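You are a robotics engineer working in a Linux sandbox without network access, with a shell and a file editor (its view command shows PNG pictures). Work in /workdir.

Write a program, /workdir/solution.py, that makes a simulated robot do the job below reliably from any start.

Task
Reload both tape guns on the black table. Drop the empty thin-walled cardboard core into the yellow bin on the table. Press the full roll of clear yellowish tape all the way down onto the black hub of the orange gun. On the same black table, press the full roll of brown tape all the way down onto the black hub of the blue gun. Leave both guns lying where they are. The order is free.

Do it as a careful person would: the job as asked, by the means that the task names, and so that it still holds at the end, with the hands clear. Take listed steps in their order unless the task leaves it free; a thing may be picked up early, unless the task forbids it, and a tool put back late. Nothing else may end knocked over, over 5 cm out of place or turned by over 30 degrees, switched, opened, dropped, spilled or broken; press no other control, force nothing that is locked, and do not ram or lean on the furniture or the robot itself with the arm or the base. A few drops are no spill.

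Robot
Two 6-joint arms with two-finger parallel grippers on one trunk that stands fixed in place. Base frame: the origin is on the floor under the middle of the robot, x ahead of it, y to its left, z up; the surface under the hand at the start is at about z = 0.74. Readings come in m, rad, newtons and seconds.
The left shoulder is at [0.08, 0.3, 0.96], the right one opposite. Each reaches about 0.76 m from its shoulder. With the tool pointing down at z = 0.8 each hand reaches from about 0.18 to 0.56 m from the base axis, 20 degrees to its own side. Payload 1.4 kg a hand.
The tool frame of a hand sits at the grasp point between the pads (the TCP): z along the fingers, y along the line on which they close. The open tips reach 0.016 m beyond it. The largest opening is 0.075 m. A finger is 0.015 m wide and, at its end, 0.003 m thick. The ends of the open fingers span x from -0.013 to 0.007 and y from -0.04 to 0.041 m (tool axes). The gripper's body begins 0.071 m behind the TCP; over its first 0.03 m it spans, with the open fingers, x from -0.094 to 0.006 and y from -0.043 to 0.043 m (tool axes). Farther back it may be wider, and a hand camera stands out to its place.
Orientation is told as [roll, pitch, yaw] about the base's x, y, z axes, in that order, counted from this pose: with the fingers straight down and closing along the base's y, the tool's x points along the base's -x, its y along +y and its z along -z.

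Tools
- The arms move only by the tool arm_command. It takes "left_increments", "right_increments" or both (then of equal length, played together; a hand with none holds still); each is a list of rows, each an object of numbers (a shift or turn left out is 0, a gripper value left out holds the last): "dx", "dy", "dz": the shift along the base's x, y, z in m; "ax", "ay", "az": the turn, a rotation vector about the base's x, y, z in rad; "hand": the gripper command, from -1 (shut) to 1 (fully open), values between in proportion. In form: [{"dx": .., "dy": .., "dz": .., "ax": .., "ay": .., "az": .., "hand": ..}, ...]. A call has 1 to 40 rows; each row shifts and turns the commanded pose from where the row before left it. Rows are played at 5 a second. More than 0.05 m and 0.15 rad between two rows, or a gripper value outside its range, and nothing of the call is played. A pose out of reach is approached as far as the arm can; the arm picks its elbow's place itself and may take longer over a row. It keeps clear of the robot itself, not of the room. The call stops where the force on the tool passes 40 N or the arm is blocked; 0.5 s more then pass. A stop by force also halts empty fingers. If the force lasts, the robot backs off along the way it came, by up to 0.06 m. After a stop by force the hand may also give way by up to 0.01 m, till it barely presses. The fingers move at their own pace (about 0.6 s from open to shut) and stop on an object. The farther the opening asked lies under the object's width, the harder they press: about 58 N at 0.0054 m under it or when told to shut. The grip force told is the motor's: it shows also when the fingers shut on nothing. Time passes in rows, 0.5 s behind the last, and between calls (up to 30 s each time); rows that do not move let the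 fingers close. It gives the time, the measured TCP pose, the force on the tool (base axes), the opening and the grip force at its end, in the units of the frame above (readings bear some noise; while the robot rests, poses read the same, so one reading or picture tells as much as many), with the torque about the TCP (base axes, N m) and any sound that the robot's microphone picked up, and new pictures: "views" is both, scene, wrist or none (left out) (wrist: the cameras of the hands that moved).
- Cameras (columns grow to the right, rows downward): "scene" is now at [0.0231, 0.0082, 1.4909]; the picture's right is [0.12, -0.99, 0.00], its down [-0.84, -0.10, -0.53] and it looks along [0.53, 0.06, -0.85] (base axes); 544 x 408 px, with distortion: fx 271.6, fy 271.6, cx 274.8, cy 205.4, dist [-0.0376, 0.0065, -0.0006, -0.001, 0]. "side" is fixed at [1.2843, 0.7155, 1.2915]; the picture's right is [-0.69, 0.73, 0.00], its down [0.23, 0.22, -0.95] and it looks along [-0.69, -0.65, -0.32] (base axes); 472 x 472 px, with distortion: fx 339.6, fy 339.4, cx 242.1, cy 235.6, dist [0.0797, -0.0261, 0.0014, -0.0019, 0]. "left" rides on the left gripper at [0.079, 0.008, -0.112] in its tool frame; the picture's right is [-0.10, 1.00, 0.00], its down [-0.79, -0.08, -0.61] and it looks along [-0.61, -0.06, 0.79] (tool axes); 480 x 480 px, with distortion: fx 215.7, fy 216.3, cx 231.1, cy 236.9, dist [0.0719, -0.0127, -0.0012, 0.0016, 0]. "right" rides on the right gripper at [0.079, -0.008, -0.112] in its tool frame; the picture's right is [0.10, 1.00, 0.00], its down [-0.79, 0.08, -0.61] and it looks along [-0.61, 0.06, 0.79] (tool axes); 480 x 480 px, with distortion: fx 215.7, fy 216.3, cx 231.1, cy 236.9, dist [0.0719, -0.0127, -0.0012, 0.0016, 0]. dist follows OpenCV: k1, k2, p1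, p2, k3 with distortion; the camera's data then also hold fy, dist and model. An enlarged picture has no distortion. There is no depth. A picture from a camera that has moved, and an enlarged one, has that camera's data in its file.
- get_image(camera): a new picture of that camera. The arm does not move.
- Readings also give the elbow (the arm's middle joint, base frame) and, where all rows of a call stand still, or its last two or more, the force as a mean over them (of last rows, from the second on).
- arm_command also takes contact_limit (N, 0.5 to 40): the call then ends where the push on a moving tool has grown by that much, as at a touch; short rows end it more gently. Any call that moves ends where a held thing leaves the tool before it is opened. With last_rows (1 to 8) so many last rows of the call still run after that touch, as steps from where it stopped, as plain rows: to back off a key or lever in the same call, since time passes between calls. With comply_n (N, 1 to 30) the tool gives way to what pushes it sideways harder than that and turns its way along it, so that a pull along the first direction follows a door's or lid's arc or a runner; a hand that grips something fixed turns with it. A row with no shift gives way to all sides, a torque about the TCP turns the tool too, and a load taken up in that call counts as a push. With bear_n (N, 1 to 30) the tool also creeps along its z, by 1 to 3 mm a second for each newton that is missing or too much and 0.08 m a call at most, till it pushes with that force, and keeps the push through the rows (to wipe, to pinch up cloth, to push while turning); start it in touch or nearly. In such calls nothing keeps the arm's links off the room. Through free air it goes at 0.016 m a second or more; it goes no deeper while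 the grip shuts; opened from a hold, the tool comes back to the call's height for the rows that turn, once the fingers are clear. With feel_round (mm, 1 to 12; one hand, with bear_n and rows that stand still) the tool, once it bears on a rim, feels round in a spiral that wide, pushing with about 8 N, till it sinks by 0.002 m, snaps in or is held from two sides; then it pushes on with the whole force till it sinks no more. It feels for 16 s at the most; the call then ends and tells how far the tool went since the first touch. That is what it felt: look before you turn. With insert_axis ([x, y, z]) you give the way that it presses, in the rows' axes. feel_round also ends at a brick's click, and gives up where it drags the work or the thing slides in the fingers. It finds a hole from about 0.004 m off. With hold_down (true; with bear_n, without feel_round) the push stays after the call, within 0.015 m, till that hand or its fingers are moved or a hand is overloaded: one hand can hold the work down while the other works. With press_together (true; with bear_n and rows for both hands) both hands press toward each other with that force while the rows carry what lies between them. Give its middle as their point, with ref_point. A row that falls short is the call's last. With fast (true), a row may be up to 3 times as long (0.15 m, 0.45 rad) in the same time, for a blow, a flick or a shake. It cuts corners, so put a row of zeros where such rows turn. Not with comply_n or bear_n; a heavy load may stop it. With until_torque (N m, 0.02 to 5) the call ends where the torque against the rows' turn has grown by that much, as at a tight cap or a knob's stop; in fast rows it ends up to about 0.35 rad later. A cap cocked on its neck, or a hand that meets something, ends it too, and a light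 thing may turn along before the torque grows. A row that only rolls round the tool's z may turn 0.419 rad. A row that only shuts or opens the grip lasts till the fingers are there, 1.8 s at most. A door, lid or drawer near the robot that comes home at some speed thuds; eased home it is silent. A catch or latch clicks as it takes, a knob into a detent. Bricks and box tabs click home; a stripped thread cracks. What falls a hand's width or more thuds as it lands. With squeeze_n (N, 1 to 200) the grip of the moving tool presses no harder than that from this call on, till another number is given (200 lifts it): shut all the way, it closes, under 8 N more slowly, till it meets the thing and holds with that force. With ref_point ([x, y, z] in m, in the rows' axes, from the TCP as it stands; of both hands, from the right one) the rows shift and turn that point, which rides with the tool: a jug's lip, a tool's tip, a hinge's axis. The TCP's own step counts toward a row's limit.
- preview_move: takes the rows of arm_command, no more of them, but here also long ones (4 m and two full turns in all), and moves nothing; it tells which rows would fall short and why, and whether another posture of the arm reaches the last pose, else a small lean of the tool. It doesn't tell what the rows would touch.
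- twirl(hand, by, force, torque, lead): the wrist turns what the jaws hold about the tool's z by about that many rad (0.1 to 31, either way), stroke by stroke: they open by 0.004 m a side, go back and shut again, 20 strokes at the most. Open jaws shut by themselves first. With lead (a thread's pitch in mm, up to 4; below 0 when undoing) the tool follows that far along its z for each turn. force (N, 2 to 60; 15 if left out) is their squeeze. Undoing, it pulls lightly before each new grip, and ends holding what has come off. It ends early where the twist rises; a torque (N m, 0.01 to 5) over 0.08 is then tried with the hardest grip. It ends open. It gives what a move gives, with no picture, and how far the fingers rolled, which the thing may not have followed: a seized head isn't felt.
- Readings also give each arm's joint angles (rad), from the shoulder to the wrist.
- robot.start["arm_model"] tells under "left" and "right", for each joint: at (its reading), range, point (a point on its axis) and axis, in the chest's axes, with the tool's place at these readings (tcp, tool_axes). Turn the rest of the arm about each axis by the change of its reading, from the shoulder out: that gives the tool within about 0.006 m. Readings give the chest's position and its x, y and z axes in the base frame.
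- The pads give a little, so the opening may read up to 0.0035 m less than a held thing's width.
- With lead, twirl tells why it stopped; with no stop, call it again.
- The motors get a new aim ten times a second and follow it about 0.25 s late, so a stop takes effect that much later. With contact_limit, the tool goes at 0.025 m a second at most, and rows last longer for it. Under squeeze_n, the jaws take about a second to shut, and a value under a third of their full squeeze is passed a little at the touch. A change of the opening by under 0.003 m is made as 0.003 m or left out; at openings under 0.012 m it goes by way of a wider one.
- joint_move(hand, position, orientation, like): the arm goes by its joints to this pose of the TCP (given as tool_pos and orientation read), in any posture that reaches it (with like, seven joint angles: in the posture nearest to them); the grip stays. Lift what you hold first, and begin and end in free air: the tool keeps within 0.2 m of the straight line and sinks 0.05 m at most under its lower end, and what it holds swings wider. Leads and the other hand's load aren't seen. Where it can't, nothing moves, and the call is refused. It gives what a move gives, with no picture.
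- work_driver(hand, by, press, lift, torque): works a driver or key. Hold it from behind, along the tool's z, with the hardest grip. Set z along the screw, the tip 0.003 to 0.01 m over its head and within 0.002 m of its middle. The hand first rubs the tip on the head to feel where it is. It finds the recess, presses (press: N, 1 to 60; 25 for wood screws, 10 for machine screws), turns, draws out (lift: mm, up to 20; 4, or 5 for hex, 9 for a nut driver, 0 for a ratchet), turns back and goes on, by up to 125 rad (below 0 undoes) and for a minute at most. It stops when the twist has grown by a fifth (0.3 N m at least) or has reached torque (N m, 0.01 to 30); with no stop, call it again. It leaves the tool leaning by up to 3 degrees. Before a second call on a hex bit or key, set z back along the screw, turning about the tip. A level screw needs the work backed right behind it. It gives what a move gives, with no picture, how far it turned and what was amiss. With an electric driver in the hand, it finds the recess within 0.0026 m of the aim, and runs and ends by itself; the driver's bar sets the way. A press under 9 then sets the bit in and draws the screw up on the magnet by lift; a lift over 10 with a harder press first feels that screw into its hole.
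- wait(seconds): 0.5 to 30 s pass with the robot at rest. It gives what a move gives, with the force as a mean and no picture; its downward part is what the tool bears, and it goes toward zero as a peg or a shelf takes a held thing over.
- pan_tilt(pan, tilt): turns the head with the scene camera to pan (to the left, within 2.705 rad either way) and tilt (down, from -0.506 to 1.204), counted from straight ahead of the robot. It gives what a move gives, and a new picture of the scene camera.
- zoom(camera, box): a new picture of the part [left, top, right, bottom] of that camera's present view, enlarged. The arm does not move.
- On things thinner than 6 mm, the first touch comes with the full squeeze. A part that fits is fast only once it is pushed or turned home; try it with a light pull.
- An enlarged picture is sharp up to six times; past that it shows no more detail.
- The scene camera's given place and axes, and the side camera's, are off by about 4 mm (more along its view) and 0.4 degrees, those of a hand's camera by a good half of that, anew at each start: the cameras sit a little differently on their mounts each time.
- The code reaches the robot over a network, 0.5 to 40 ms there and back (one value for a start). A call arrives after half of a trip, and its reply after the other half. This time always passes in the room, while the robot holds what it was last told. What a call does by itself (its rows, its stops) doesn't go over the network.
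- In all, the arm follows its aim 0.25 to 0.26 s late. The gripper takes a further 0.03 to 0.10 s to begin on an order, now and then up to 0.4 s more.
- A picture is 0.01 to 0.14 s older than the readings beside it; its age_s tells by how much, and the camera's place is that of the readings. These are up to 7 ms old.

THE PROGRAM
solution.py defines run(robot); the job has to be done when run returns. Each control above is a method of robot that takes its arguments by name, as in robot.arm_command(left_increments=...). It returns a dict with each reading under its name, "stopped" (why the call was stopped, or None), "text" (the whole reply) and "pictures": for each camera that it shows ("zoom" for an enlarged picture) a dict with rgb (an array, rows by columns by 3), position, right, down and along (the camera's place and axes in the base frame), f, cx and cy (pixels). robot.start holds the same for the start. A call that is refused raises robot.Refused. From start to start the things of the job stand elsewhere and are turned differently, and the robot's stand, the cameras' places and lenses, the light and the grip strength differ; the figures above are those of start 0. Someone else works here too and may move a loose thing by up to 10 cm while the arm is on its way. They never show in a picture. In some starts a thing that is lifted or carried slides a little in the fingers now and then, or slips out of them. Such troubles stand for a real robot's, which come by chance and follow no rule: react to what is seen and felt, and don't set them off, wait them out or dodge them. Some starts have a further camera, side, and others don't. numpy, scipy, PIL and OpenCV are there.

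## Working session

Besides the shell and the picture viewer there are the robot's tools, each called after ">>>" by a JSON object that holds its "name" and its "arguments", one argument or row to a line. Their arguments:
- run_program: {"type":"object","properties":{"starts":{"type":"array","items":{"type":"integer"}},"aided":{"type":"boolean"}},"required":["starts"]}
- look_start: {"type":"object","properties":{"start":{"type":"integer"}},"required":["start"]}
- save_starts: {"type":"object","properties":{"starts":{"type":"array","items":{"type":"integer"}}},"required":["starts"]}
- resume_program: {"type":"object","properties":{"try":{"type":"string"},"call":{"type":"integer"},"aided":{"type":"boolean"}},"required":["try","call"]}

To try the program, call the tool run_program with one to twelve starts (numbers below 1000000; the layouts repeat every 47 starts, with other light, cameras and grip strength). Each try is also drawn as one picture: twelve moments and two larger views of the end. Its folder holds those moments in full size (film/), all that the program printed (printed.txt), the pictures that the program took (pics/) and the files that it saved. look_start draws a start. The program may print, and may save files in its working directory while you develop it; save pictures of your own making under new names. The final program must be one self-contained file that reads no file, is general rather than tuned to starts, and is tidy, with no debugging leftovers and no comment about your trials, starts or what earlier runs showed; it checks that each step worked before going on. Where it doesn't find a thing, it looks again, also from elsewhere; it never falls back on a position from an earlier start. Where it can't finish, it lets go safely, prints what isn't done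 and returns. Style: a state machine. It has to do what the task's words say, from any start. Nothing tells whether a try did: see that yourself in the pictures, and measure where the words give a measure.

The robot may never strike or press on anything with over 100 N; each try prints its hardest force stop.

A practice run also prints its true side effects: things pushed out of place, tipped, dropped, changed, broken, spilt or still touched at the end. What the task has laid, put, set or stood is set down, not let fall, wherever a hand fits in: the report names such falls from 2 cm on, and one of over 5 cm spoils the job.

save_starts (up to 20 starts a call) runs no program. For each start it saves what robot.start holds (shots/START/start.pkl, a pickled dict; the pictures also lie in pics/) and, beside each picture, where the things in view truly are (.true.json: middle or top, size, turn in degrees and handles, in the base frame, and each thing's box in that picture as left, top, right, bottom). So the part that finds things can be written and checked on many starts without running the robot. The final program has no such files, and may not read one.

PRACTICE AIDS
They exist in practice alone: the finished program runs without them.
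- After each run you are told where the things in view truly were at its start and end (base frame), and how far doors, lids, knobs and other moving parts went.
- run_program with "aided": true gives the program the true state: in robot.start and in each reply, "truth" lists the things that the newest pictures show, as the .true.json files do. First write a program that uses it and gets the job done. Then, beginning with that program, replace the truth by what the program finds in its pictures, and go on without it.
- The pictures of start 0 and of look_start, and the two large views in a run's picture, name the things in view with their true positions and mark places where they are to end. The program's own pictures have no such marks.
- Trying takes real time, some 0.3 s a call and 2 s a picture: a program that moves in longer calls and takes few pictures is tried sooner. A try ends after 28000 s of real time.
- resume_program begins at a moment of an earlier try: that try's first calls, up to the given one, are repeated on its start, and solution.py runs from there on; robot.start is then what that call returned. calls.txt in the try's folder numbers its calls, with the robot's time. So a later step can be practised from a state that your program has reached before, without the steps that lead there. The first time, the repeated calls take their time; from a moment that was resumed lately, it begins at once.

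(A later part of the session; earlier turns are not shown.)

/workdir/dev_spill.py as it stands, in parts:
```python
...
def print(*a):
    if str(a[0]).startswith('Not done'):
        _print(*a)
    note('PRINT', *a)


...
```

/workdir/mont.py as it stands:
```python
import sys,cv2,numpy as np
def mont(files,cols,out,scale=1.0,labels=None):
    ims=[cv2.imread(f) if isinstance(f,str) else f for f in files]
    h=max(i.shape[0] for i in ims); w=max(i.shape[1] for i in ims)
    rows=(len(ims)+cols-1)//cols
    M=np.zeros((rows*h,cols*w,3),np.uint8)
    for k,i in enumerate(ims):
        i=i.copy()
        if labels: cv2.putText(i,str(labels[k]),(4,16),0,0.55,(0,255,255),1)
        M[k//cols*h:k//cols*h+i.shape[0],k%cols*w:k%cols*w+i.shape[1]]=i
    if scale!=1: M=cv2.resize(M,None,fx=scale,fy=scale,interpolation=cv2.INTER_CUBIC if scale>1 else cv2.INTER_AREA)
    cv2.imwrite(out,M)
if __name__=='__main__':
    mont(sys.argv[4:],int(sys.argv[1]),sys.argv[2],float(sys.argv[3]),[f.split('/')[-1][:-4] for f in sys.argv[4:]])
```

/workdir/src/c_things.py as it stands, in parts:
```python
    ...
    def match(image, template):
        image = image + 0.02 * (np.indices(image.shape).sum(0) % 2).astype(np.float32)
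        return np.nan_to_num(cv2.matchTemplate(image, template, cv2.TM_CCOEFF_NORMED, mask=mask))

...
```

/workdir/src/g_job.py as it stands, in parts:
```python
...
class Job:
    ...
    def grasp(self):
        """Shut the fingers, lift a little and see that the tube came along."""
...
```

View /workdir/v/last273526.png

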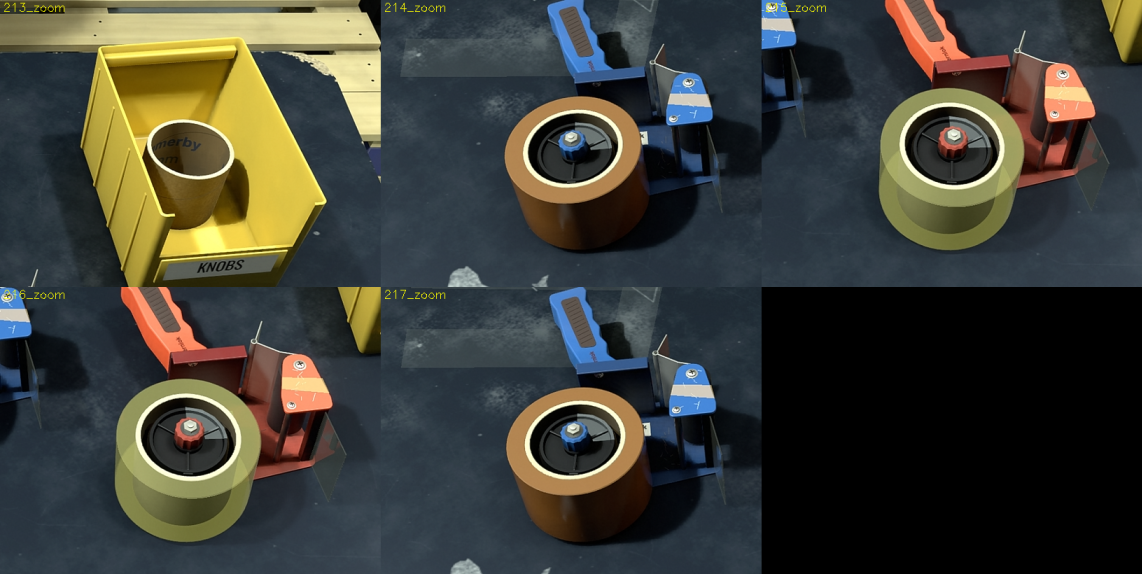

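>>> {"name": "run_program", "arguments": {
  "starts": [278274,283022,287771,292519,297267,302016,306764,311513,316261,321009],
  "aided": false
}}

```text
start 278274: the program ran to its end; ended at 217 s after 174 calls; force stops 0; side effects: none; picture: runs/023_start278274/film.png
truly, at the start (base frame, m): empty tape core middle [0.243, -0.217, 0.776], turned 126.0 degrees; parts bin middle [0.743, -0.403, 0.802], turned 170.0 degrees; clear tape roll middle [0.466, -0.338, 0.776], turned -112.0 degrees; orange tape gun hub top [0.497, -0.028, 0.746], turned -90.0 degrees; brown tape stock roll middle [0.34, 0.492, 0.776], turned 50.0 degrees; blue tape gun hub top [0.56, 0.22, 0.747], turned -90.0 degrees; blue gun brake knob middle [0.56, 0.22, 0.823], turned to 0.0 degrees (shut 0.0, open 180.0); orange gun wiper middle [0.496, -0.146, 0.782], turned to 0.0 degrees (shut -20.0, open 50.0); blue gun hub middle [0.56, 0.22, 0.777], turned to -0.1 degrees (shut 0.0, open 360.0); blue gun hub spring middle [0.578, 0.251, 0.778], slid to -0.0 (shut 0.0, open 0.004); orange gun roller middle [0.561, -0.126, 0.782], turned to -0.0 degrees (shut 0.0, open 360.0); blue gun wiper middle [0.559, 0.102, 0.782], turned to -0.0 degrees (shut -20.0, open 50.0); orange gun tape guide middle [0.588, -0.108, 0.786], turned to -0.2 degrees (shut 0.0, open 38.0); orange gun brake knob middle [0.497, -0.028, 0.823], turned to 0.0 degrees (shut 0.0, open 180.0); orange gun hub middle [0.497, -0.029, 0.777], turned to -0.0 degrees (shut 0.0, open 360.0); blue gun roller middle [0.624, 0.122, 0.782], turned to 1.9 degrees (shut 0.0, open 360.0)
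truly, at the end (base frame, m): empty tape core middle [0.764, -0.439, 0.78], turned 42.0 degrees; parts bin middle [0.743, -0.403, 0.802], turned 170.0 degrees; clear tape roll middle [0.498, -0.023, 0.782], turned -112.0 degrees; orange tape gun hub top [0.498, -0.023, 0.746], turned -92.0 degrees; brown tape stock roll middle [0.559, 0.214, 0.782], turned 2.0 degrees; blue tape gun hub top [0.559, 0.213, 0.746], turned -87.0 degrees
truly, parts that move: blue gun brake knob turns from 0 (shut) to 180 (open) degrees: 0 at the start, 0 to 0 on the way, 0 at the end; orange gun wiper turns from -20 (shut) to 50 (open) degrees: 0 at the start, 0 to 0 on the way, -0 at the end; blue gun hub turns from 0 (shut) to 360 (open) degrees: -0.1 at the start, -1.8 to 1.2 on the way, -1.8 at the end; blue gun hub spring slides from 0 (shut) to 4 (open) mm: -0 at the start, -0 to 1.9 on the way, 1.6 at the end; orange gun roller turns from 0 (shut) to 360 (open) degrees: -0 at the start, -0 to -0 on the way, -0 at the end; blue gun wiper turns from -20 (shut) to 50 (open) degrees: -0 at the start, -0 to -0 on the way, 0 at the end; orange gun tape guide turns from 0 (shut) to 38 (open) degrees: -0.2 at the start, -0.2 to -0.2 on the way, -0.2 at the end; orange gun brake knob turns from 0 (shut) to 180 (open) degrees: 0 at the start, 0 to 0 on the way, 0 at the end

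start 283022: the program ran to its end; ended at 223 s after 170 calls; force stops 0; side effects: none; picture: runs/023_start283022/film.png
truly, at the start (base frame, m): empty tape core middle [0.26, 0.007, 0.776], turned 157.0 degrees; parts bin middle [0.817, -0.282, 0.802], turned 76.0 degrees; clear tape roll middle [0.421, -0.293, 0.776], turned 67.0 degrees; orange tape gun hub top [0.447, 0.022, 0.746], turned -90.0 degrees; brown tape stock roll middle [0.447, 0.462, 0.776], turned -55.0 degrees; seventh clear tape length middle [0.37, -0.319, 0.776], turned to 0.0 degrees (shut 0.0, open 140.0); sixth clear tape length middle [0.364, -0.298, 0.776], turned to 0.0 degrees (shut 0.0, open 140.0); eighth clear tape length middle [0.383, -0.336, 0.776], turned to 0.0 degrees (shut 0.0, open 140.0); fifth clear tape length middle [0.366, -0.277, 0.776], turned to -0.0 degrees (shut 0.0, open 140.0); blue gun brake knob middle [0.51, 0.27, 0.823], turned to 0.0 degrees (shut 0.0, open 180.0); blue gun hub middle [0.51, 0.27, 0.777], turned to -0.1 degrees (shut 0.0, open 360.0); blue gun hub spring middle [0.528, 0.301, 0.778], slid to -0.0 (shut 0.0, open 0.004); blue gun wiper middle [0.509, 0.152, 0.782], turned to -0.0 degrees (shut -20.0, open 50.0); orange gun wiper middle [0.446, -0.096, 0.782], turned to 0.0 degrees (shut -20.0, open 50.0); blue gun roller middle [0.574, 0.172, 0.782], turned to 1.9 degrees (shut 0.0, open 360.0); blue gun tape guide middle [0.601, 0.19, 0.786], turned to -0.2 degrees (shut 0.0, open 38.0)
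truly, at the end (base frame, m): empty tape core middle [0.815, -0.275, 0.78], turned 100.0 degrees; parts bin middle [0.817, -0.282, 0.802], turned 76.0 degrees; clear tape roll middle [0.445, 0.026, 0.782], turned 117.0 degrees; orange tape gun hub top [0.445, 0.025, 0.746], turned -92.0 degrees; brown tape stock roll middle [0.51, 0.265, 0.782], turned -74.0 degrees
truly, parts that move: seventh clear tape length turns from 0 (shut) to 140 (open) degrees: 0 at the start, 0 to 0 on the way, 0 at the end; sixth clear tape length turns from 0 (shut) to 140 (open) degrees: 0 at the start, 0 to 0 on the way, 0 at the end; eighth clear tape length turns from 0 (shut) to 140 (open) degrees: 0 at the start, 0 to 0 on the way, -0 at the end; fifth clear tape length turns from 0 (shut) to 140 (open) degrees: -0 at the start, -0 to -0 on the way, 0 at the end; blue gun brake knob turns from 0 (shut) to 180 (open) degrees: 0 at the start, 0 to 0 on the way, 0 at the end; blue gun hub turns from 0 (shut) to 360 (open) degrees: -0.1 at the start, -1.6 to -0.1 on the way, -1.5 at the end; blue gun hub spring slides from 0 (shut) to 4 (open) mm: -0 at the start, -0 to 1.4 on the way, 1.2 at the end; blue gun wiper turns from -20 (shut) to 50 (open) degrees: -0 at the start, -0 to -0 on the way, -0 at the end

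start 287771: the program ran to its end; ended at 250 s after 200 calls; force stops 0; side effects: none; picture: runs/023_start287771/film.png
truly, at the start (base frame, m): empty tape core middle [0.243, -0.171, 0.776], turned 135.0 degrees; parts bin middle [0.795, -0.307, 0.802], turned 58.0 degrees; clear tape roll middle [0.473, -0.281, 0.776], turned -63.0 degrees; orange tape gun hub top [0.447, 0.022, 0.746], turned -90.0 degrees; brown tape stock roll middle [0.51, 0.455, 0.776], turned -83.0 degrees; blue tape gun hub top [0.51, 0.27, 0.747], turned -90.0 degrees; blue gun brake knob middle [0.51, 0.27, 0.823], turned to 0.0 degrees (shut 0.0, open 180.0); eighth clear tape length middle [0.465, -0.224, 0.776], turned to 0.0 degrees (shut 0.0, open 140.0); blue gun hub middle [0.51, 0.27, 0.777], turned to -0.1 degrees (shut 0.0, open 360.0); seventh clear tape length middle [0.487, -0.225, 0.776], turned to 0.0 degrees (shut 0.0, open 140.0); blue gun hub spring middle [0.528, 0.301, 0.778], slid to -0.0 (shut 0.0, open 0.004); blue gun wiper middle [0.509, 0.152, 0.782], turned to -0.0 degrees (shut -20.0, open 50.0); orange gun wiper middle [0.446, -0.096, 0.782], turned to 0.0 degrees (shut -20.0, open 50.0); blue gun roller middle [0.574, 0.172, 0.782], turned to 1.9 degrees (shut 0.0, open 360.0); blue gun tape guide middle [0.601, 0.19, 0.786], turned to -0.2 degrees (shut 0.0, open 38.0); blue tape gun middle [0.6, 0.232, 0.782], turned -90.0 degrees
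truly, at the end (base frame, m): empty tape core middle [0.809, -0.284, 0.78], turned 71.0 degrees; parts bin middle [0.795, -0.307, 0.802], turned 59.0 degrees; clear tape roll middle [0.446, 0.023, 0.782], turned -11.0 degrees; orange tape gun hub top [0.445, 0.022, 0.746], turned -90.0 degrees; brown tape stock roll middle [0.51, 0.267, 0.782], turned -106.0 degrees; blue tape gun hub top [0.51, 0.266, 0.746], turned -88.0 degrees
truly, parts that move: blue gun brake knob turns from 0 (shut) to 180 (open) degrees: 0 at the start, 0 to 0 on the way, 0 at the end; eighth clear tape length turns from 0 (shut) to 140 (open) degrees: 0 at the start, 0 to 0 on the way, 0 at the end; blue gun hub turns from 0 (shut) to 360 (open) degrees: -0.1 at the start, -4 to -0.1 on the way, -2.1 at the end; seventh clear tape length turns from 0 (shut) to 140 (open) degrees: 0 at the start, 0 to 0 on the way, 0 at the end; blue gun hub spring slides from 0 (shut) to 4 (open) mm: -0 at the start, -0 to 2 on the way, 1.2 at the end; blue gun wiper turns from -20 (shut) to 50 (open) degrees: -0 at the start, -0 to -0 on the way, -0 at the end; orange gun wiper turns from -20 (shut) to 50 (open) degrees: 0 at the start, 0 to 0 on the way, -0 at the end; blue gun roller turns from 0 (shut) to 360 (open) degrees: 1.9 at the start, 1.9 to 1.9 on the way, 1.9 at the end
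Setback in GRASP: the right arm stopped: stopped in row 4 (right hand): the held thing left the tool; the commanded pose is now the measured one.

start 292519: the program ran to its end; ended at 210 s after 165 calls; force stops 0; side effects: none; picture: runs/023_start292519/film.png
truly, at the start (base frame, m): empty tape core middle [0.319, -0.078, 0.776], turned -103.0 degrees; parts bin middle [0.76, -0.341, 0.802], turned -38.0 degrees; clear tape roll middle [0.533, -0.18, 0.776], turned 96.0 degrees; orange tape gun hub top [0.447, 0.022, 0.746], turned -90.0 degrees; brown tape stock roll middle [0.47, 0.45, 0.776], turned -67.0 degrees; blue tape gun hub top [0.51, 0.27, 0.747], turned -90.0 degrees; blue gun brake knob middle [0.51, 0.27, 0.823], turned to 0.0 degrees (shut 0.0, open 180.0); blue gun hub middle [0.51, 0.27, 0.777], turned to -0.1 degrees (shut 0.0, open 360.0); seventh clear tape length middle [0.501, -0.227, 0.776], turned to 0.0 degrees (shut 0.0, open 140.0); blue gun hub spring middle [0.528, 0.301, 0.778], slid to -0.0 (shut 0.0, open 0.004); fifth clear tape length middle [0.477, -0.193, 0.776], turned to -0.0 degrees (shut 0.0, open 140.0); eighth clear tape length middle [0.52, -0.236, 0.776], turned to 0.0 degrees (shut 0.0, open 140.0); fourth clear tape length middle [0.476, -0.171, 0.776], turned to 0.0 degrees (shut 0.0, open 140.0); third clear tape length middle [0.483, -0.151, 0.776], turned to 0.0 degrees (shut 0.0, open 140.0); blue gun wiper middle [0.509, 0.152, 0.782], turned to -0.0 degrees (shut -20.0, open 50.0); orange gun wiper middle [0.446, -0.096, 0.782], turned to 0.0 degrees (shut -20.0, open 50.0)
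truly, at the end (base frame, m): empty tape core middle [0.768, -0.365, 0.78], turned -145.0 degrees; parts bin middle [0.76, -0.341, 0.802], turned -38.0 degrees; clear tape roll middle [0.446, 0.022, 0.782], turned 127.0 degrees; brown tape stock roll middle [0.508, 0.265, 0.782], turned -89.0 degrees; blue tape gun hub top [0.508, 0.264, 0.746], turned -88.0 degrees
truly, parts that move: blue gun brake knob turns from 0 (shut) to 180 (open) degrees: 0 at the start, 0 to 0 on the way, 0 at the end; blue gun hub turns from 0 (shut) to 360 (open) degrees: -0.1 at the start, -2 to -0.1 on the way, -1.3 at the end; seventh clear tape length turns from 0 (shut) to 140 (open) degrees: 0 at the start, 0 to 0 on the way, 0 at the end; blue gun hub spring slides from 0 (shut) to 4 (open) mm: -0 at the start, -0 to 2 on the way, 1.6 at the end; fifth clear tape length turns from 0 (shut) to 140 (open) degrees: -0 at the start, -0 to -0 on the way, 0 at the end; eighth clear tape length turns from 0 (shut) to 140 (open) degrees: 0 at the start, 0 to 0 on the way, -0 at the end; fourth clear tape length turns from 0 (shut) to 140 (open) degrees: 0 at the start, 0 to 0 on the way, 0 at the end; third clear tape length turns from 0 (shut) to 140 (open) degrees: 0 at the start, 0 to 0 on the way, -0 at the end

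start 297267: the program ran to its end; ended at 236 s after 192 calls; force stops 0; side effects: none; picture: runs/023_start297267/film.png
truly, at the start (base frame, m): empty tape core middle [0.232, -0.214, 0.776], turned -154.0 degrees; parts bin middle [0.664, -0.528, 0.802], turned -14.0 degrees; clear tape roll middle [0.462, -0.468, 0.776], turned -151.0 degrees; orange tape gun hub top [0.447, -0.178, 0.746], turned -90.0 degrees; brown tape stock roll middle [0.423, 0.283, 0.776], turned 8.0 degrees; blue tape gun hub top [0.51, 0.07, 0.747], turned -90.0 degrees; orange gun wiper middle [0.446, -0.296, 0.782], turned to 0.0 degrees (shut -20.0, open 50.0); orange gun brake knob middle [0.447, -0.178, 0.823], turned to 0.0 degrees (shut 0.0, open 180.0); orange gun roller middle [0.511, -0.276, 0.782], turned to -0.0 degrees (shut 0.0, open 360.0); orange gun hub middle [0.447, -0.179, 0.777], turned to -0.0 degrees (shut 0.0, open 360.0); orange gun tape guide middle [0.538, -0.258, 0.786], turned to -0.2 degrees (shut 0.0, open 38.0); orange gun hub spring middle [0.465, -0.147, 0.778], slid to -0.0 (shut 0.0, open 0.004); orange tape gun middle [0.537, -0.216, 0.782], turned -90.0 degrees; blue gun hub spring middle [0.528, 0.101, 0.778], slid to -0.0 (shut 0.0, open 0.004); blue gun brake knob middle [0.51, 0.07, 0.823], turned to 0.0 degrees (shut 0.0, open 180.0); blue gun hub middle [0.51, 0.07, 0.777], turned to -0.1 degrees (shut 0.0, open 360.0)
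truly, at the end (base frame, m): empty tape core middle [0.695, -0.5, 0.78], turned 131.0 degrees; parts bin middle [0.664, -0.528, 0.802], turned -14.0 degrees; clear tape roll middle [0.449, -0.175, 0.782], turned -136.0 degrees; orange tape gun hub top [0.448, -0.176, 0.746], turned -91.0 degrees; brown tape stock roll middle [0.51, 0.068, 0.782], turned -24.0 degrees; blue tape gun hub top [0.51, 0.068, 0.746], turned -89.0 degrees
truly, parts that move: orange gun wiper turns from -20 (shut) to 50 (open) degrees: 0 at the start, 0 to 0 on the way, 0 at the end; orange gun brake knob turns from 0 (shut) to 180 (open) degrees: 0 at the start, 0 to 0 on the way, 0 at the end; orange gun roller turns from 0 (shut) to 360 (open) degrees: -0 at the start, -0 to -0 on the way, -0 at the end; orange gun hub turns from 0 (shut) to 360 (open) degrees: -0 at the start, -3.9 to 1.3 on the way, -3.9 at the end; orange gun tape guide turns from 0 (shut) to 38 (open) degrees: -0.2 at the start, -0.2 to -0.2 on the way, -0.2 at the end; orange gun hub spring slides from 0 (shut) to 4 (open) mm: -0 at the start, -0 to 2.7 on the way, 2.1 at the end; blue gun hub spring slides from 0 (shut) to 4 (open) mm: -0 at the start, -0 to 2.6 on the way, 2.2 at the end; blue gun brake knob turns from 0 (shut) to 180 (open) degrees: 0 at the start, 0 to 0 on the way, 0 at the end
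Setback in APPROACH: the core tube isn't where it was.

start 302016: the program ran to its end; ended at 215 s after 167 calls; force stops 0; side effects: none; picture: runs/023_start302016/film.png
truly, at the start (base frame, m): empty tape core middle [0.271, -0.105, 0.776], turned -107.0 degrees; parts bin middle [0.822, -0.262, 0.802], turned 5.0 degrees; clear tape roll middle [0.548, -0.199, 0.776], turned -53.0 degrees; orange tape gun hub top [0.447, 0.022, 0.746], turned -90.0 degrees; brown tape stock roll middle [0.326, 0.554, 0.776], turned -19.0 degrees; blue gun brake knob middle [0.51, 0.27, 0.823], turned to 0.0 degrees (shut 0.0, open 180.0); blue gun hub middle [0.51, 0.27, 0.777], turned to -0.1 degrees (shut 0.0, open 360.0); blue gun hub spring middle [0.528, 0.301, 0.778], slid to -0.0 (shut 0.0, open 0.004); blue gun wiper middle [0.509, 0.152, 0.782], turned to -0.0 degrees (shut -20.0, open 50.0); orange gun wiper middle [0.446, -0.096, 0.782], turned to 0.0 degrees (shut -20.0, open 50.0); blue gun roller middle [0.574, 0.172, 0.782], turned to 1.9 degrees (shut 0.0, open 360.0); blue gun tape guide middle [0.601, 0.19, 0.786], turned to -0.2 degrees (shut 0.0, open 38.0); blue tape gun middle [0.6, 0.232, 0.782], turned -90.0 degrees; orange gun roller middle [0.511, -0.076, 0.782], turned to -0.0 degrees (shut 0.0, open 360.0); orange gun hub spring middle [0.465, 0.053, 0.778], slid to -0.0 (shut 0.0, open 0.004); orange gun brake knob middle [0.447, 0.022, 0.823], turned to 0.0 degrees (shut 0.0, open 180.0)
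truly, at the end (base frame, m): empty tape core middle [0.836, -0.247, 0.797], turned -167.0 degrees; parts bin middle [0.822, -0.262, 0.802], turned 5.0 degrees; clear tape roll middle [0.446, 0.025, 0.782], turned -9.0 degrees; brown tape stock roll middle [0.511, 0.266, 0.782], turned -68.0 degrees
truly, parts that move: blue gun brake knob turns from 0 (shut) to 180 (open) degrees: 0 at the start, 0 to 0 on the way, 0 at the end; blue gun hub turns from 0 (shut) to 360 (open) degrees: -0.1 at the start, -0.1 to 5.3 on the way, 5.3 at the end; blue gun hub spring slides from 0 (shut) to 4 (open) mm: -0 at the start, -0 to 1.5 on the way, 1.2 at the end; blue gun wiper turns from -20 (shut) to 50 (open) degrees: -0 at the start, -0 to -0 on the way, 0 at the end; orange gun wiper turns from -20 (shut) to 50 (open) degrees: 0 at the start, 0 to 0 on the way, -0 at the end; blue gun roller turns from 0 (shut) to 360 (open) degrees: 1.9 at the start, 1.8 to 1.9 on the way, 1.8 at the end; blue gun tape guide turns from 0 (shut) to 38 (open) degrees: -0.2 at the start, -0.2 to -0.2 on the way, -0.2 at the end; orange gun roller turns from 0 (shut) to 360 (open) degrees: -0 at the start, -0 to -0 on the way, -0 at the end

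start 306764: the program ran to its end; ended at 355 s after 377 calls; force stops 0; side effects: new roll on the floor; picture: runs/023_start306764/film.png
truly, at the start (base frame, m): empty tape core middle [0.301, -0.068, 0.776], turned 95.0 degrees; parts bin middle [0.757, -0.369, 0.802], turned 18.0 degrees; clear tape roll middle [0.514, -0.348, 0.776], turned 155.0 degrees; orange tape gun hub top [0.497, -0.028, 0.746], turned -90.0 degrees; brown tape stock roll middle [0.453, 0.38, 0.776], turned -46.0 degrees; blue tape gun hub top [0.56, 0.22, 0.747], turned -90.0 degrees; first clear tape length middle [0.458, -0.333, 0.776], turned to -0.0 degrees (shut 0.0, open 140.0); second clear tape length middle [0.457, -0.355, 0.776], turned to -0.0 degrees (shut 0.0, open 140.0); blue gun brake knob middle [0.56, 0.22, 0.823], turned to 0.0 degrees (shut 0.0, open 180.0); orange gun wiper middle [0.496, -0.146, 0.782], turned to 0.0 degrees (shut -20.0, open 50.0); blue gun hub middle [0.56, 0.22, 0.777], turned to -0.1 degrees (shut 0.0, open 360.0); blue gun hub spring middle [0.578, 0.251, 0.778], slid to -0.0 (shut 0.0, open 0.004); orange gun roller middle [0.561, -0.126, 0.782], turned to -0.0 degrees (shut 0.0, open 360.0); blue gun wiper middle [0.559, 0.102, 0.782], turned to -0.0 degrees (shut -20.0, open 50.0); orange gun tape guide middle [0.588, -0.108, 0.786], turned to -0.2 degrees (shut 0.0, open 38.0); orange gun brake knob middle [0.497, -0.028, 0.823], turned to 0.0 degrees (shut 0.0, open 180.0)
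truly, at the end (base frame, m): empty tape core middle [0.775, -0.341, 0.78], turned 42.0 degrees; parts bin middle [0.757, -0.369, 0.802], turned 18.0 degrees; clear tape roll middle [0.501, -1.224, 0.043], turned -130.0 degrees; orange tape gun hub top [0.497, -0.028, 0.746], turned -90.0 degrees; brown tape stock roll middle [0.56, 0.217, 0.782], turned -46.0 degrees
truly, parts that move: first clear tape length turns from 0 (shut) to 140 (open) degrees: -0 at the start, -0.1 to -0 on the way, -0 at the end; second clear tape length turns from 0 (shut) to 140 (open) degrees: -0 at the start, -0.1 to -0 on the way, -0.1 at the end; blue gun brake knob turns from 0 (shut) to 180 (open) degrees: 0 at the start, 0 to 0 on the way, 0 at the end; orange gun wiper turns from -20 (shut) to 50 (open) degrees: 0 at the start, 0 to 0 on the way, 0 at the end; blue gun hub turns from 0 (shut) to 360 (open) degrees: -0.1 at the start, -2.6 to 4.5 on the way, -2 at the end; blue gun hub spring slides from 0 (shut) to 4 (open) mm: -0 at the start, -0 to 1.5 on the way, 1.2 at the end; orange gun roller turns from 0 (shut) to 360 (open) degrees: -0 at the start, -0 to -0 on the way, -0 at the end; blue gun wiper turns from -20 (shut) to 50 (open) degrees: -0 at the start, -0 to -0 on the way, 0 at the end
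Setback in ALIGN: the right arm stopped: stopped in row 5 (right hand): the held thing left the tool; the commanded pose is now the measured one.
Setback in ALIGN: the right arm stopped: stopped in row 9 (right hand): the held thing left the tool; the commanded pose is now the measured one.
Setback in GRASP: the brown tube hangs on the very fingertips.
Setback in GRASP: the brown tube hangs on the very fingertips.
Setback in RECOVER: the left arm stopped: stopped in row 2 (left hand): the held thing left the tool; the commanded pose is now the measured one.
Not done: the clear roll is not pressed home on the orange gun.

start 311513: the program ran to its end; ended at 210 s after 177 calls; force stops 0; side effects: none; picture: runs/023_start311513/film.png
truly, at the start (base frame, m): empty tape core middle [0.25, -0.23, 0.776], turned -154.0 degrees; parts bin middle [0.647, -0.442, 0.802], turned 104.0 degrees; clear tape roll middle [0.381, -0.407, 0.776], turned 136.0 degrees; orange tape gun hub top [0.497, -0.128, 0.746], turned -90.0 degrees; brown tape stock roll middle [0.503, 0.44, 0.776], turned -170.0 degrees; blue tape gun hub top [0.56, 0.12, 0.747], turned -90.0 degrees; first clear tape length middle [0.333, -0.375, 0.776], turned to -0.0 degrees (shut 0.0, open 140.0); orange gun wiper middle [0.496, -0.246, 0.782], turned to 0.0 degrees (shut -20.0, open 50.0); second clear tape length middle [0.325, -0.395, 0.776], turned to -0.0 degrees (shut 0.0, open 140.0); orange gun roller middle [0.561, -0.226, 0.782], turned to -0.0 degrees (shut 0.0, open 360.0); orange gun brake knob middle [0.497, -0.128, 0.823], turned to 0.0 degrees (shut 0.0, open 180.0); orange gun hub middle [0.497, -0.129, 0.777], turned to -0.0 degrees (shut 0.0, open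 360.0); orange gun tape guide middle [0.588, -0.208, 0.786], turned to -0.2 degrees (shut 0.0, open 38.0); blue gun brake knob middle [0.56, 0.12, 0.823], turned to 0.0 degrees (shut 0.0, open 180.0); blue gun hub spring middle [0.578, 0.151, 0.778], slid to -0.0 (shut 0.0, open 0.004); orange gun hub spring middle [0.515, -0.097, 0.778], slid to -0.0 (shut 0.0, open 0.004)
truly, at the end (base frame, m): empty tape core middle [0.638, -0.45, 0.78], turned 102.0 degrees; parts bin middle [0.647, -0.442, 0.802], turned 104.0 degrees; clear tape roll middle [0.498, -0.123, 0.782], turned 147.0 degrees; orange tape gun hub top [0.498, -0.124, 0.746], turned -92.0 degrees; brown tape stock roll middle [0.559, 0.113, 0.782], turned 153.0 degrees; blue tape gun hub top [0.559, 0.112, 0.746], turned -86.0 degrees
truly, parts that move: first clear tape length turns from 0 (shut) to 140 (open) degrees: -0 at the start, -0.1 to -0 on the way, 0 at the end; orange gun wiper turns from -20 (shut) to 50 (open) degrees: 0 at the start, 0 to 0 on the way, -0 at the end; second clear tape length turns from 0 (shut) to 140 (open) degrees: -0 at the start, -0.1 to -0 on the way, -0 at the end; orange gun roller turns from 0 (shut) to 360 (open) degrees: -0 at the start, -0 to -0 on the way, -0 at the end; orange gun brake knob turns from 0 (shut) to 180 (open) degrees: 0 at the start, 0 to 0 on the way, 0 at the end; orange gun hub turns from 0 (shut) to 360 (open) degrees: -0 at the start, -4.2 to 0.5 on the way, -4.1 at the end; orange gun tape guide turns from 0 (shut) to 38 (open) degrees: -0.2 at the start, -0.2 to -0.2 on the way, -0.2 at the end; blue gun brake knob turns from 0 (shut) to 180 (open) degrees: 0 at the start, 0 to 0 on the way, 0 at the end

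start 316261: the program ran to its end; ended at 249 s after 195 calls; force stops 0; side effects: none; picture: runs/023_start316261/film.png
truly, at the start (base frame, m): empty tape core middle [0.239, -0.256, 0.776], turned 161.0 degrees; parts bin middle [0.749, -0.446, 0.802], turned 123.0 degrees; clear tape roll middle [0.507, -0.458, 0.776], turned -153.0 degrees; orange tape gun hub top [0.497, -0.128, 0.746], turned -90.0 degrees; brown tape stock roll middle [0.556, 0.277, 0.776], turned 3.0 degrees; blue tape gun hub top [0.56, 0.12, 0.747], turned -90.0 degrees; orange gun wiper middle [0.496, -0.246, 0.782], turned to 0.0 degrees (shut -20.0, open 50.0); orange gun roller middle [0.561, -0.226, 0.782], turned to -0.0 degrees (shut 0.0, open 360.0); orange gun brake knob middle [0.497, -0.128, 0.823], turned to 0.0 degrees (shut 0.0, open 180.0); orange gun hub middle [0.497, -0.129, 0.777], turned to -0.0 degrees (shut 0.0, open 360.0); clear tape end middle [0.557, -0.429, 0.776], turned to 0.0 degrees (shut 0.0, open 140.0); orange gun tape guide middle [0.588, -0.208, 0.786], turned to -0.2 degrees (shut 0.0, open 38.0); blue gun brake knob middle [0.56, 0.12, 0.823], turned to 0.0 degrees (shut 0.0, open 180.0); blue gun hub spring middle [0.578, 0.151, 0.778], slid to -0.0 (shut 0.0, open 0.004); orange gun hub spring middle [0.515, -0.097, 0.778], slid to -0.0 (shut 0.0, open 0.004); blue gun hub middle [0.56, 0.12, 0.777], turned to -0.1 degrees (shut 0.0, open 360.0)
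truly, at the end (base frame, m): empty tape core middle [0.742, -0.457, 0.78], turned 100.0 degrees; parts bin middle [0.749, -0.446, 0.802], turned 123.0 degrees; clear tape roll middle [0.496, -0.127, 0.782], turned -162.0 degrees; orange tape gun hub top [0.496, -0.127, 0.746], turned -90.0 degrees; brown tape stock roll middle [0.56, 0.115, 0.782], turned -5.0 degrees; blue tape gun hub top [0.559, 0.114, 0.746], turned -87.0 degrees
truly, parts that move: orange gun wiper turns from -20 (shut) to 50 (open) degrees: 0 at the start, 0 to 0 on the way, -0 at the end; orange gun roller turns from 0 (shut) to 360 (open) degrees: -0 at the start, -0.1 to -0 on the way, -0.1 at the end; orange gun brake knob turns from 0 (shut) to 180 (open) degrees: 0 at the start, 0 to 0 on the way, 0 at the end; orange gun hub turns from 0 (shut) to 360 (open) degrees: -0 at the start, -21.9 to 0.5 on the way, -20.9 at the end; clear tape end turns from 0 (shut) to 140 (open) degrees: 0 at the start, 0 to 0 on the way, 0 at the end; orange gun tape guide turns from 0 (shut) to 38 (open) degrees: -0.2 at the start, -0.2 to -0.2 on the way, -0.2 at the end; blue gun brake knob turns from 0 (shut) to 180 (open) degrees: 0 at the start, 0 to 0 on the way, 0 at the end; blue gun hub spring slides from 0 (shut) to 4 (open) mm: -0 at the start, -0 to 2.5 on the way, 1.4 at the end
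Setback in APPROACH: the core tube isn't where it was.

start 321009: the program ran to its end; ended at 288 s after 226 calls; force stops 0; side effects: none; picture: runs/023_start321009/film.png
truly, at the start (base frame, m): empty tape core middle [0.289, -0.287, 0.776], turned 66.0 degrees; parts bin middle [0.727, -0.449, 0.802], turned 94.0 degrees; clear tape roll middle [0.493, -0.526, 0.776], turned -60.0 degrees; orange tape gun hub top [0.497, -0.178, 0.746], turned -90.0 degrees; brown tape stock roll middle [0.438, 0.311, 0.776], turned 138.0 degrees; blue tape gun hub top [0.56, 0.07, 0.747], turned -90.0 degrees; orange gun wiper middle [0.496, -0.296, 0.782], turned to 0.0 degrees (shut -20.0, open 50.0); orange gun brake knob middle [0.497, -0.178, 0.823], turned to 0.0 degrees (shut 0.0, open 180.0); orange gun hub middle [0.497, -0.179, 0.777], turned to -0.0 degrees (shut 0.0, open 360.0); orange gun roller middle [0.561, -0.276, 0.782], turned to -0.0 degrees (shut 0.0, open 360.0); clear tape end middle [0.462, -0.478, 0.776], turned to 0.0 degrees (shut 0.0, open 140.0); eighth clear tape length middle [0.482, -0.47, 0.776], turned to 0.0 degrees (shut 0.0, open 140.0); orange gun tape guide middle [0.588, -0.258, 0.786], turned to -0.2 degrees (shut 0.0, open 38.0); orange gun hub spring middle [0.515, -0.147, 0.778], slid to -0.0 (shut 0.0, open 0.004); seventh clear tape length middle [0.503, -0.469, 0.776], turned to 0.0 degrees (shut 0.0, open 140.0); orange tape gun middle [0.587, -0.216, 0.782], turned -90.0 degrees
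truly, at the end (base frame, m): empty tape core middle [0.73, -0.458, 0.78], turned 1.0 degrees; parts bin middle [0.727, -0.449, 0.802], turned 94.0 degrees; clear tape roll middle [0.498, -0.175, 0.782], turned -53.0 degrees; orange tape gun hub top [0.497, -0.176, 0.746], turned -91.0 degrees; brown tape stock roll middle [0.56, 0.07, 0.782], turned 82.0 degrees; blue tape gun hub top [0.56, 0.069, 0.746], turned -89.0 degrees
truly, parts that move: orange gun wiper turns from -20 (shut) to 50 (open) degrees: 0 at the start, 0 to 0 on the way, -0 at the end; orange gun brake knob turns from 0 (shut) to 180 (open) degrees: 0 at the start, 0 to 0 on the way, 0 at the end; orange gun hub turns from 0 (shut) to 360 (open) degrees: -0 at the start, -7.1 to 1.5 on the way, -7 at the end; orange gun roller turns from 0 (shut) to 360 (open) degrees: -0 at the start, -0 to -0 on the way, -0 at the end; clear tape end turns from 0 (shut) to 140 (open) degrees: 0 at the start, 0 to 0 on the way, 0 at the end; eighth clear tape length turns from 0 (shut) to 140 (open) degrees: 0 at the start, 0 to 0 on the way, 0 at the end; orange gun tape guide turns from 0 (shut) to 38 (open) degrees: -0.2 at the start, -0.2 to -0.2 on the way, -0.2 at the end; orange gun hub spring slides from 0 (shut) to 4 (open) mm: -0 at the start, -0 to 1.9 on the way, 1.6 at the end
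Setback in ALIGN: the left arm stopped: stopped in row 13 (left hand): the held thing left the tool; the commanded pose is now the measured one.
Setback in GRASP: the left arm stopped: stopped in row 5 (left hand): the held thing left the tool; the commanded pose is now the measured one.
```

View /workdir/runs/023_start306764/film.png

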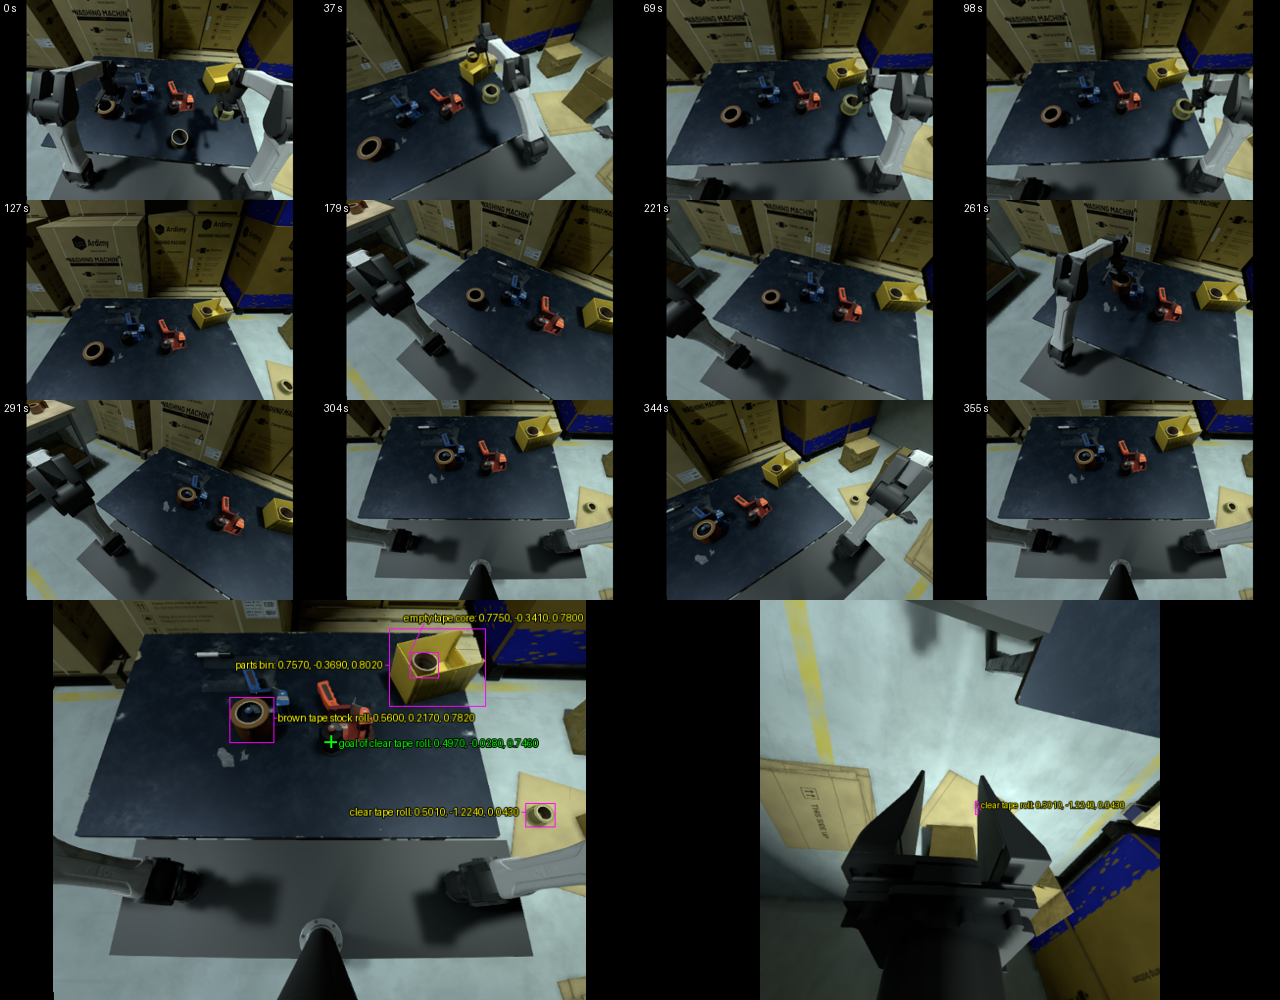

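```bash
cd /workdir && sed -n 30,110p runs/023_start306764/calls.txt | awk '{printf "%s|", $0} END {print ""}' | cut -c1-2500; ls runs/023_start306764/pics | grep png | sed -n 28,100p | tr '\n' ' '
```

```text
30 43.7 s arm_command|31 44.6 s arm_command|32 45.8 s arm_command|33 51.7 s arm_command|34 51.7 s get_image|35 51.7 s zoom|36 53.0 s pan_tilt|37 54.9 s zoom|38 55.0 s zoom|39 55.1 s zoom|40 55.2 s zoom|41 56.8 s pan_tilt|42 56.8 s zoom|43 61.5 s arm_command|44 61.5 s get_image|45 63.1 s arm_command|46 63.1 s get_image|47 64.8 s arm_command|48 64.8 s get_image|49 66.8 s arm_command|50 67.7 s arm_command|51 68.8 s arm_command|52 70.4 s arm_command|53 70.4 s get_image|54 72.6 s arm_command|55 73.5 s arm_command|56 75.2 s arm_command|57 76.1 s arm_command|58 77.1 s arm_command|59 78.4 s arm_command|60 82.5 s arm_command|61 83.5 s pan_tilt|62 84.9 s zoom|63 85.0 s zoom|64 85.0 s zoom|65 85.2 s zoom|66 86.6 s pan_tilt|67 86.6 s zoom|68 90.8 s arm_command|69 90.9 s get_image|70 92.5 s arm_command|71 92.5 s get_image|72 94.2 s arm_command|73 94.2 s get_image|74 96.0 s arm_command|75 96.9 s arm_command|76 98.0 s arm_command|77 99.5 s arm_command|78 99.6 s get_image|79 102.2 s arm_command|80 103.1 s arm_command|81 104.8 s arm_command|82 105.8 s arm_command|83 106.7 s arm_command|84 108.0 s arm_command|85 112.3 s arm_command|86 113.3 s pan_tilt|87 115.4 s zoom|88 115.5 s zoom|89 115.7 s zoom|90 115.8 s zoom|91 116.1 s zoom|92 116.4 s zoom|93 116.5 s zoom|94 116.7 s zoom|95 118.2 s pan_tilt|96 119.6 s zoom|97 119.7 s zoom|98 119.9 s zoom|99 120.0 s zoom|100 120.4 s zoom|101 120.7 s zoom|102 122.7 s pan_tilt|103 124.0 s zoom|104 124.2 s zoom|105 124.3 s zoom|106 124.4 s zoom|107 124.7 s zoom|108 125.1 s zoom|109 126.6 s pan_tilt|110 128.0 s zoom|
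048_zoom.png 050_right.png 053_right.png 055_right.png 061_right.png 071_scene.png 072_zoom.png 073_zoom.png 074_zoom.png 075_zoom.png 076_scene.png 077_zoom.png 079_right.png 082_right.png 084_right.png 090_right.png 100_scene.png 101_zoom.png 102_zoom.png 103_zoom.png 104_zoom.png 105_zoom.png 106_zoom.png 107_zoom.png 108_zoom.png 109_scene.png 110_zoom.png 111_zoom.png 112_zoom.png 113_zoom.png 114_zoom.png 115_zoom.png 116_scene.png 117_zoom.png 118_zoom.png 119_zoom.png 120_zoom.png 121_zoom.png 122_zoom.png 123_scene.png 124_zoom.png 125_zoom.png 126_zoom.png 127_zoom.png 128_zoom.png 129_zoom.png 130_scene.png 131_zoom.png 132_zoom.png 133_zoom.png 134_zoom.png 135_zoom.png 136_zoom.png 137_scene.png 138_zoom.png 140_left.png 142_left.png 145_left.png 150_left.png 173_scene.png 174_zoom.png 175_zoom.png 176_zoom.png 177_zoom.png 178_zoom.png 179_zoom.png 180_zoom.png 181_zoom.png 182_scene.png 183_zoom.png 184_zoom.png 185_zoom.png 186_zoom.png 
```

```bash
cd /workdir && P=runs/023_start306764/pics; python3 mont.py 3 v/slip306764.png 0.8 $P/055_right.png $P/061_right.png $P/071_scene.png $P/084_right.png $P/090_right.png $P/100_scene.png && ls runs/023_start306764/film | head -20
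```

```text
00_0s.png
01_37s.png
02_69s.png
03_98s.png
04_127s.png
05_179s.png
06_221s.png
07_261s.png
08_291s.png
09_304s.png
10_344s.png
11_355s.png
```

View /workdir/v/slip306764.png

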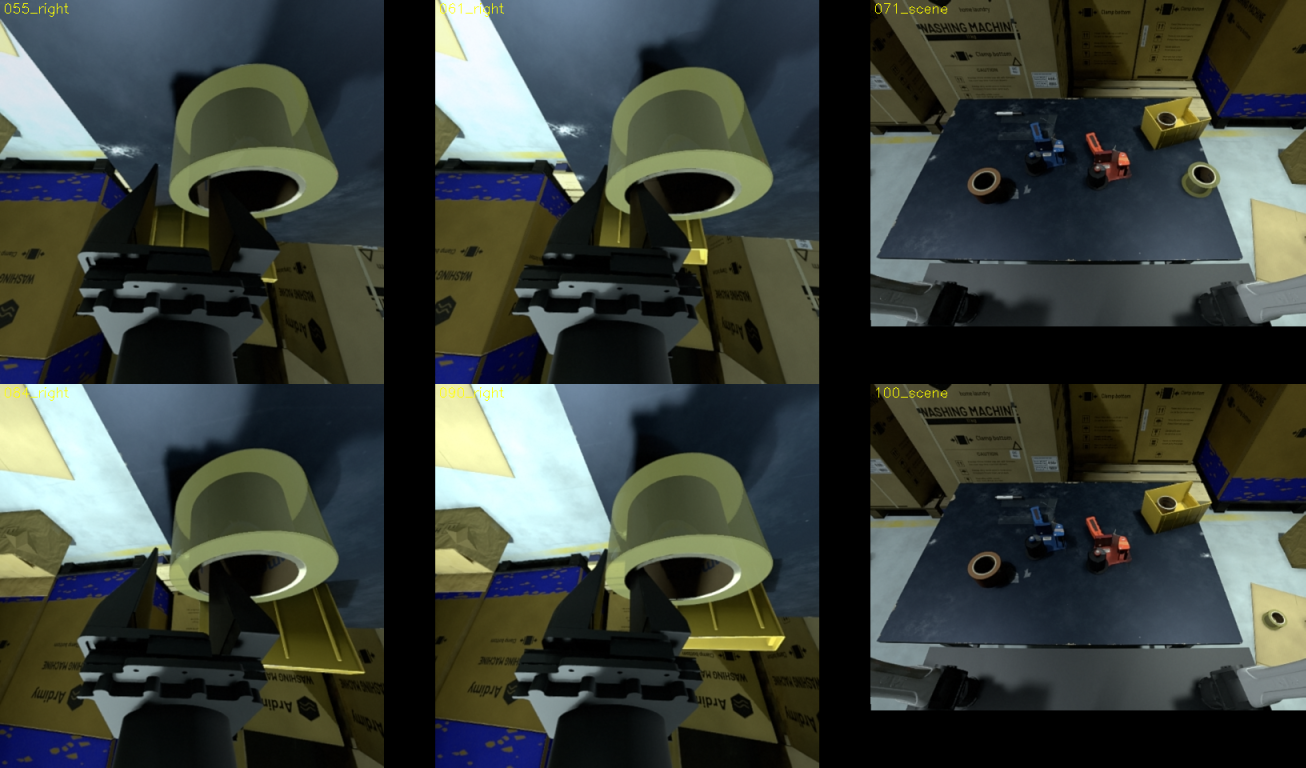

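```bash
cd /workdir && cat sl.sh; cat dev_tail.py | head -70; ls runs | sed 's/_.*//' | uniq -c | tr '\n' ' '; grep -l "left the tool" runs/*/log.txt | wc -l
```

```text
for d in runs/$1_start*; do echo -n "$d: "; grep -h "# load\|!! stopped\|===== GRASP" $d/log.txt | sed 's/.*depth \([0-9.-]*\).*/\1/; s/.*stopped in row \([0-9]*\).*/LOST\1/; s/.*GRASP /| /' | tr '\n' ' '; echo; done


# ---- dev wrapper
import pickle as _pk, time as _tm, traceback as _tb
np.set_printoptions(suppress=True, linewidth=200, precision=1)
_LOG = []
_F = []
_N = {'empty tape core': 'core', 'clear tape roll': 'clear', 'brown tape stock roll': 'brown', 'orange tape gun hub': 'Ohub',
      'blue tape gun hub': 'Bhub', 'parts bin': 'bin'}


_print = print


def print(*a):
    if str(a[0]).startswith('Not done'):
        _print(*a)
    note('PRINT', *a)


def note(*a):
    if not _F:
        _F.append(open('log.txt', 'w'))
    _print('      #', *[round(float(x), 3) if isinstance(x, (float, np.floating)) else x for x in a], file=_F[0], flush=True)


class _Proxy:
    def __init__(s, robot):
        s.robot, s.start, s.Refused, s.n, s.last = robot, robot.start, robot.Refused, 0, {}
        s.show(robot.start)

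    def show(s, r):
        out = []
        for t in r.get('truth', []):
            if t['name'] in _N:
                v = (t.get('centre', t.get('top')), t.get('tilt'), t.get('yaw') if _N[t['name']] in ('Ohub', 'Bhub', 'bin') else None)
                if s.last.get(t['name']) != v:
                    out.append('%s %s t%s y%s' % (_N[t['name']], *v))
                s.last[t['name']] = v
        if out:
            note('   TRUE', ' | '.join(out))

    def __getattr__(s, name):
        def call(**k):
            r = getattr(s.robot, name)(**k)
            s.n += 1
            _LOG.append((name, k, {a: b for a, b in r.items() if a != 'pictures'}))
            line = '%d %s' % (s.n, name)
            if name == 'arm_command':
                h = 'left' if 'left_increments' in k else 'right'
                line += ' %s n%d t%.1f pos%s gap %.4f F%s' % (h[0], len(k[h + '_increments']), r['time_s'], r[h + '_tool_pos'], r[h + '_finger_gap'], r[h + '_wrist_force'])
                extra = [l for l in r['text'].split('\n') if l.split(':')[0] not in r]
                if extra or r['stopped']:
                    line += ' !! %s %s' % (r['stopped'], extra)
            else:
                line += ' ' + str(k.get('camera', k))
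            note(line)
            s.show(r)
            return r
        return call


def _wrap(name):
    f = getattr(Job, name)

    def g(self):
        t = _tm.process_time()
        note('=====', name.upper(), self.kind)
        try:
            r = f(self)
      1 004       1 005       1 006       1 007      12 008       1 009       1 010       8 011       6 012       5 013      10 014      12 015       8 016       8 017       6 018       8 019      12 020      12 021       9 022      10 023 12
```

```bash
cd /workdir && cat > /tmp/slips.py <<'E'
import glob,re,ast,numpy as np
for f in sorted(glob.glob('runs/*/log.txt')):
    if '/018_' in f: continue
    L=open(f).read().split('\n'); true={}; kind=None; grasp=None; pend=None
    for l in L:
        m=re.search(r'===== (\w+) (\w+)',l)
        if m: state,kind=m.groups()
        if 'TRUE' in l:
            for part in l.split('TRUE')[1].split('|'):
                m=re.match(r'\s*(\w+) (\[.*?\]) t(\S+)',part)
                if m:
                    true[m[1]]=(np.array(ast.literal_eval(m[2])),m[3])
                    if pend and m[1]==pend[0]:
                        k,st,pos,off,lift=pend; p=true[k][0]
                        mid=pos[:2]+off; d=p[:2]-mid; u=-off/np.linalg.norm(off)
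                        print(f[5:-8],k,st,'lift %.0f'%(lift*1e3),'toward fingers %.0f across %.0f'%(d@u*1e3,(d[1]*u[0]-d[0]*u[1])*1e3),'tilt',true[k][1],'z',p[2]); pend=None
        m=re.search(r'arm_command \w n\d+ t\S+ pos(\[.*?\]) gap (\S+)',l)
        if m:
            pos=np.array(ast.literal_eval(m[1]))
            if state=='APPROACH' and kind in true: grasp=(pos,true[kind][0][:2]-pos[:2])
            if 'left the tool' in l and grasp: pend=(kind,state,pos,grasp[1],pos[2]-grasp[0][2])
E
python3 /tmp/slips.py
```

```text
011_start5 clear ALIGN lift 152 toward fingers 163 across -37 tilt 0 z 0.776
012_start1 brown GRASP lift 41 toward fingers -6 across 6 tilt 0 z 0.776
012_start1 brown ALIGN lift 79 toward fingers 12 across -7 tilt 0 z 0.776
012_start4 clear GRASP lift 35 toward fingers 4 across -12 tilt 0 z 0.776
014_start12 clear GRASP lift 62 toward fingers 13 across -10 tilt 0 z 0.776
014_start13 clear GRASP lift 51 toward fingers 5 across -18 tilt 0 z 0.776
014_start13 brown GRASP lift 55 toward fingers 9 across 8 tilt 0 z 0.776
014_start13 brown ALIGN lift 188 toward fingers 162 across 47 tilt 0 z 0.776
015_start23 brown ALIGN lift 167 toward fingers 239 across -46 tilt 1 z 0.777
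015_start23 brown GRASP lift 62 toward fingers -1 across 19 tilt 0 z 0.776
015_start27 clear ALIGN lift 84 toward fingers 72 across -17 tilt 0 z 0.776
015_start28 brown GRASP lift 65 toward fingers -1 across 16 tilt 0 z 0.776
015_start29 clear ALIGN lift 122 toward fingers 146 across 38 tilt 0 z 0.776
015_start29 clear GRASP lift 56 toward fingers -3 across -2 tilt 0 z 0.776
016_start32 clear ALIGN lift 122 toward fingers 113 across 2 tilt 0 z 0.776
016_start36 brown GRASP lift 56 toward fingers 0 across 15 tilt 0 z 0.776
016_start36 brown ALIGN lift 95 toward fingers 50 across 34 tilt 0 z 0.776
```

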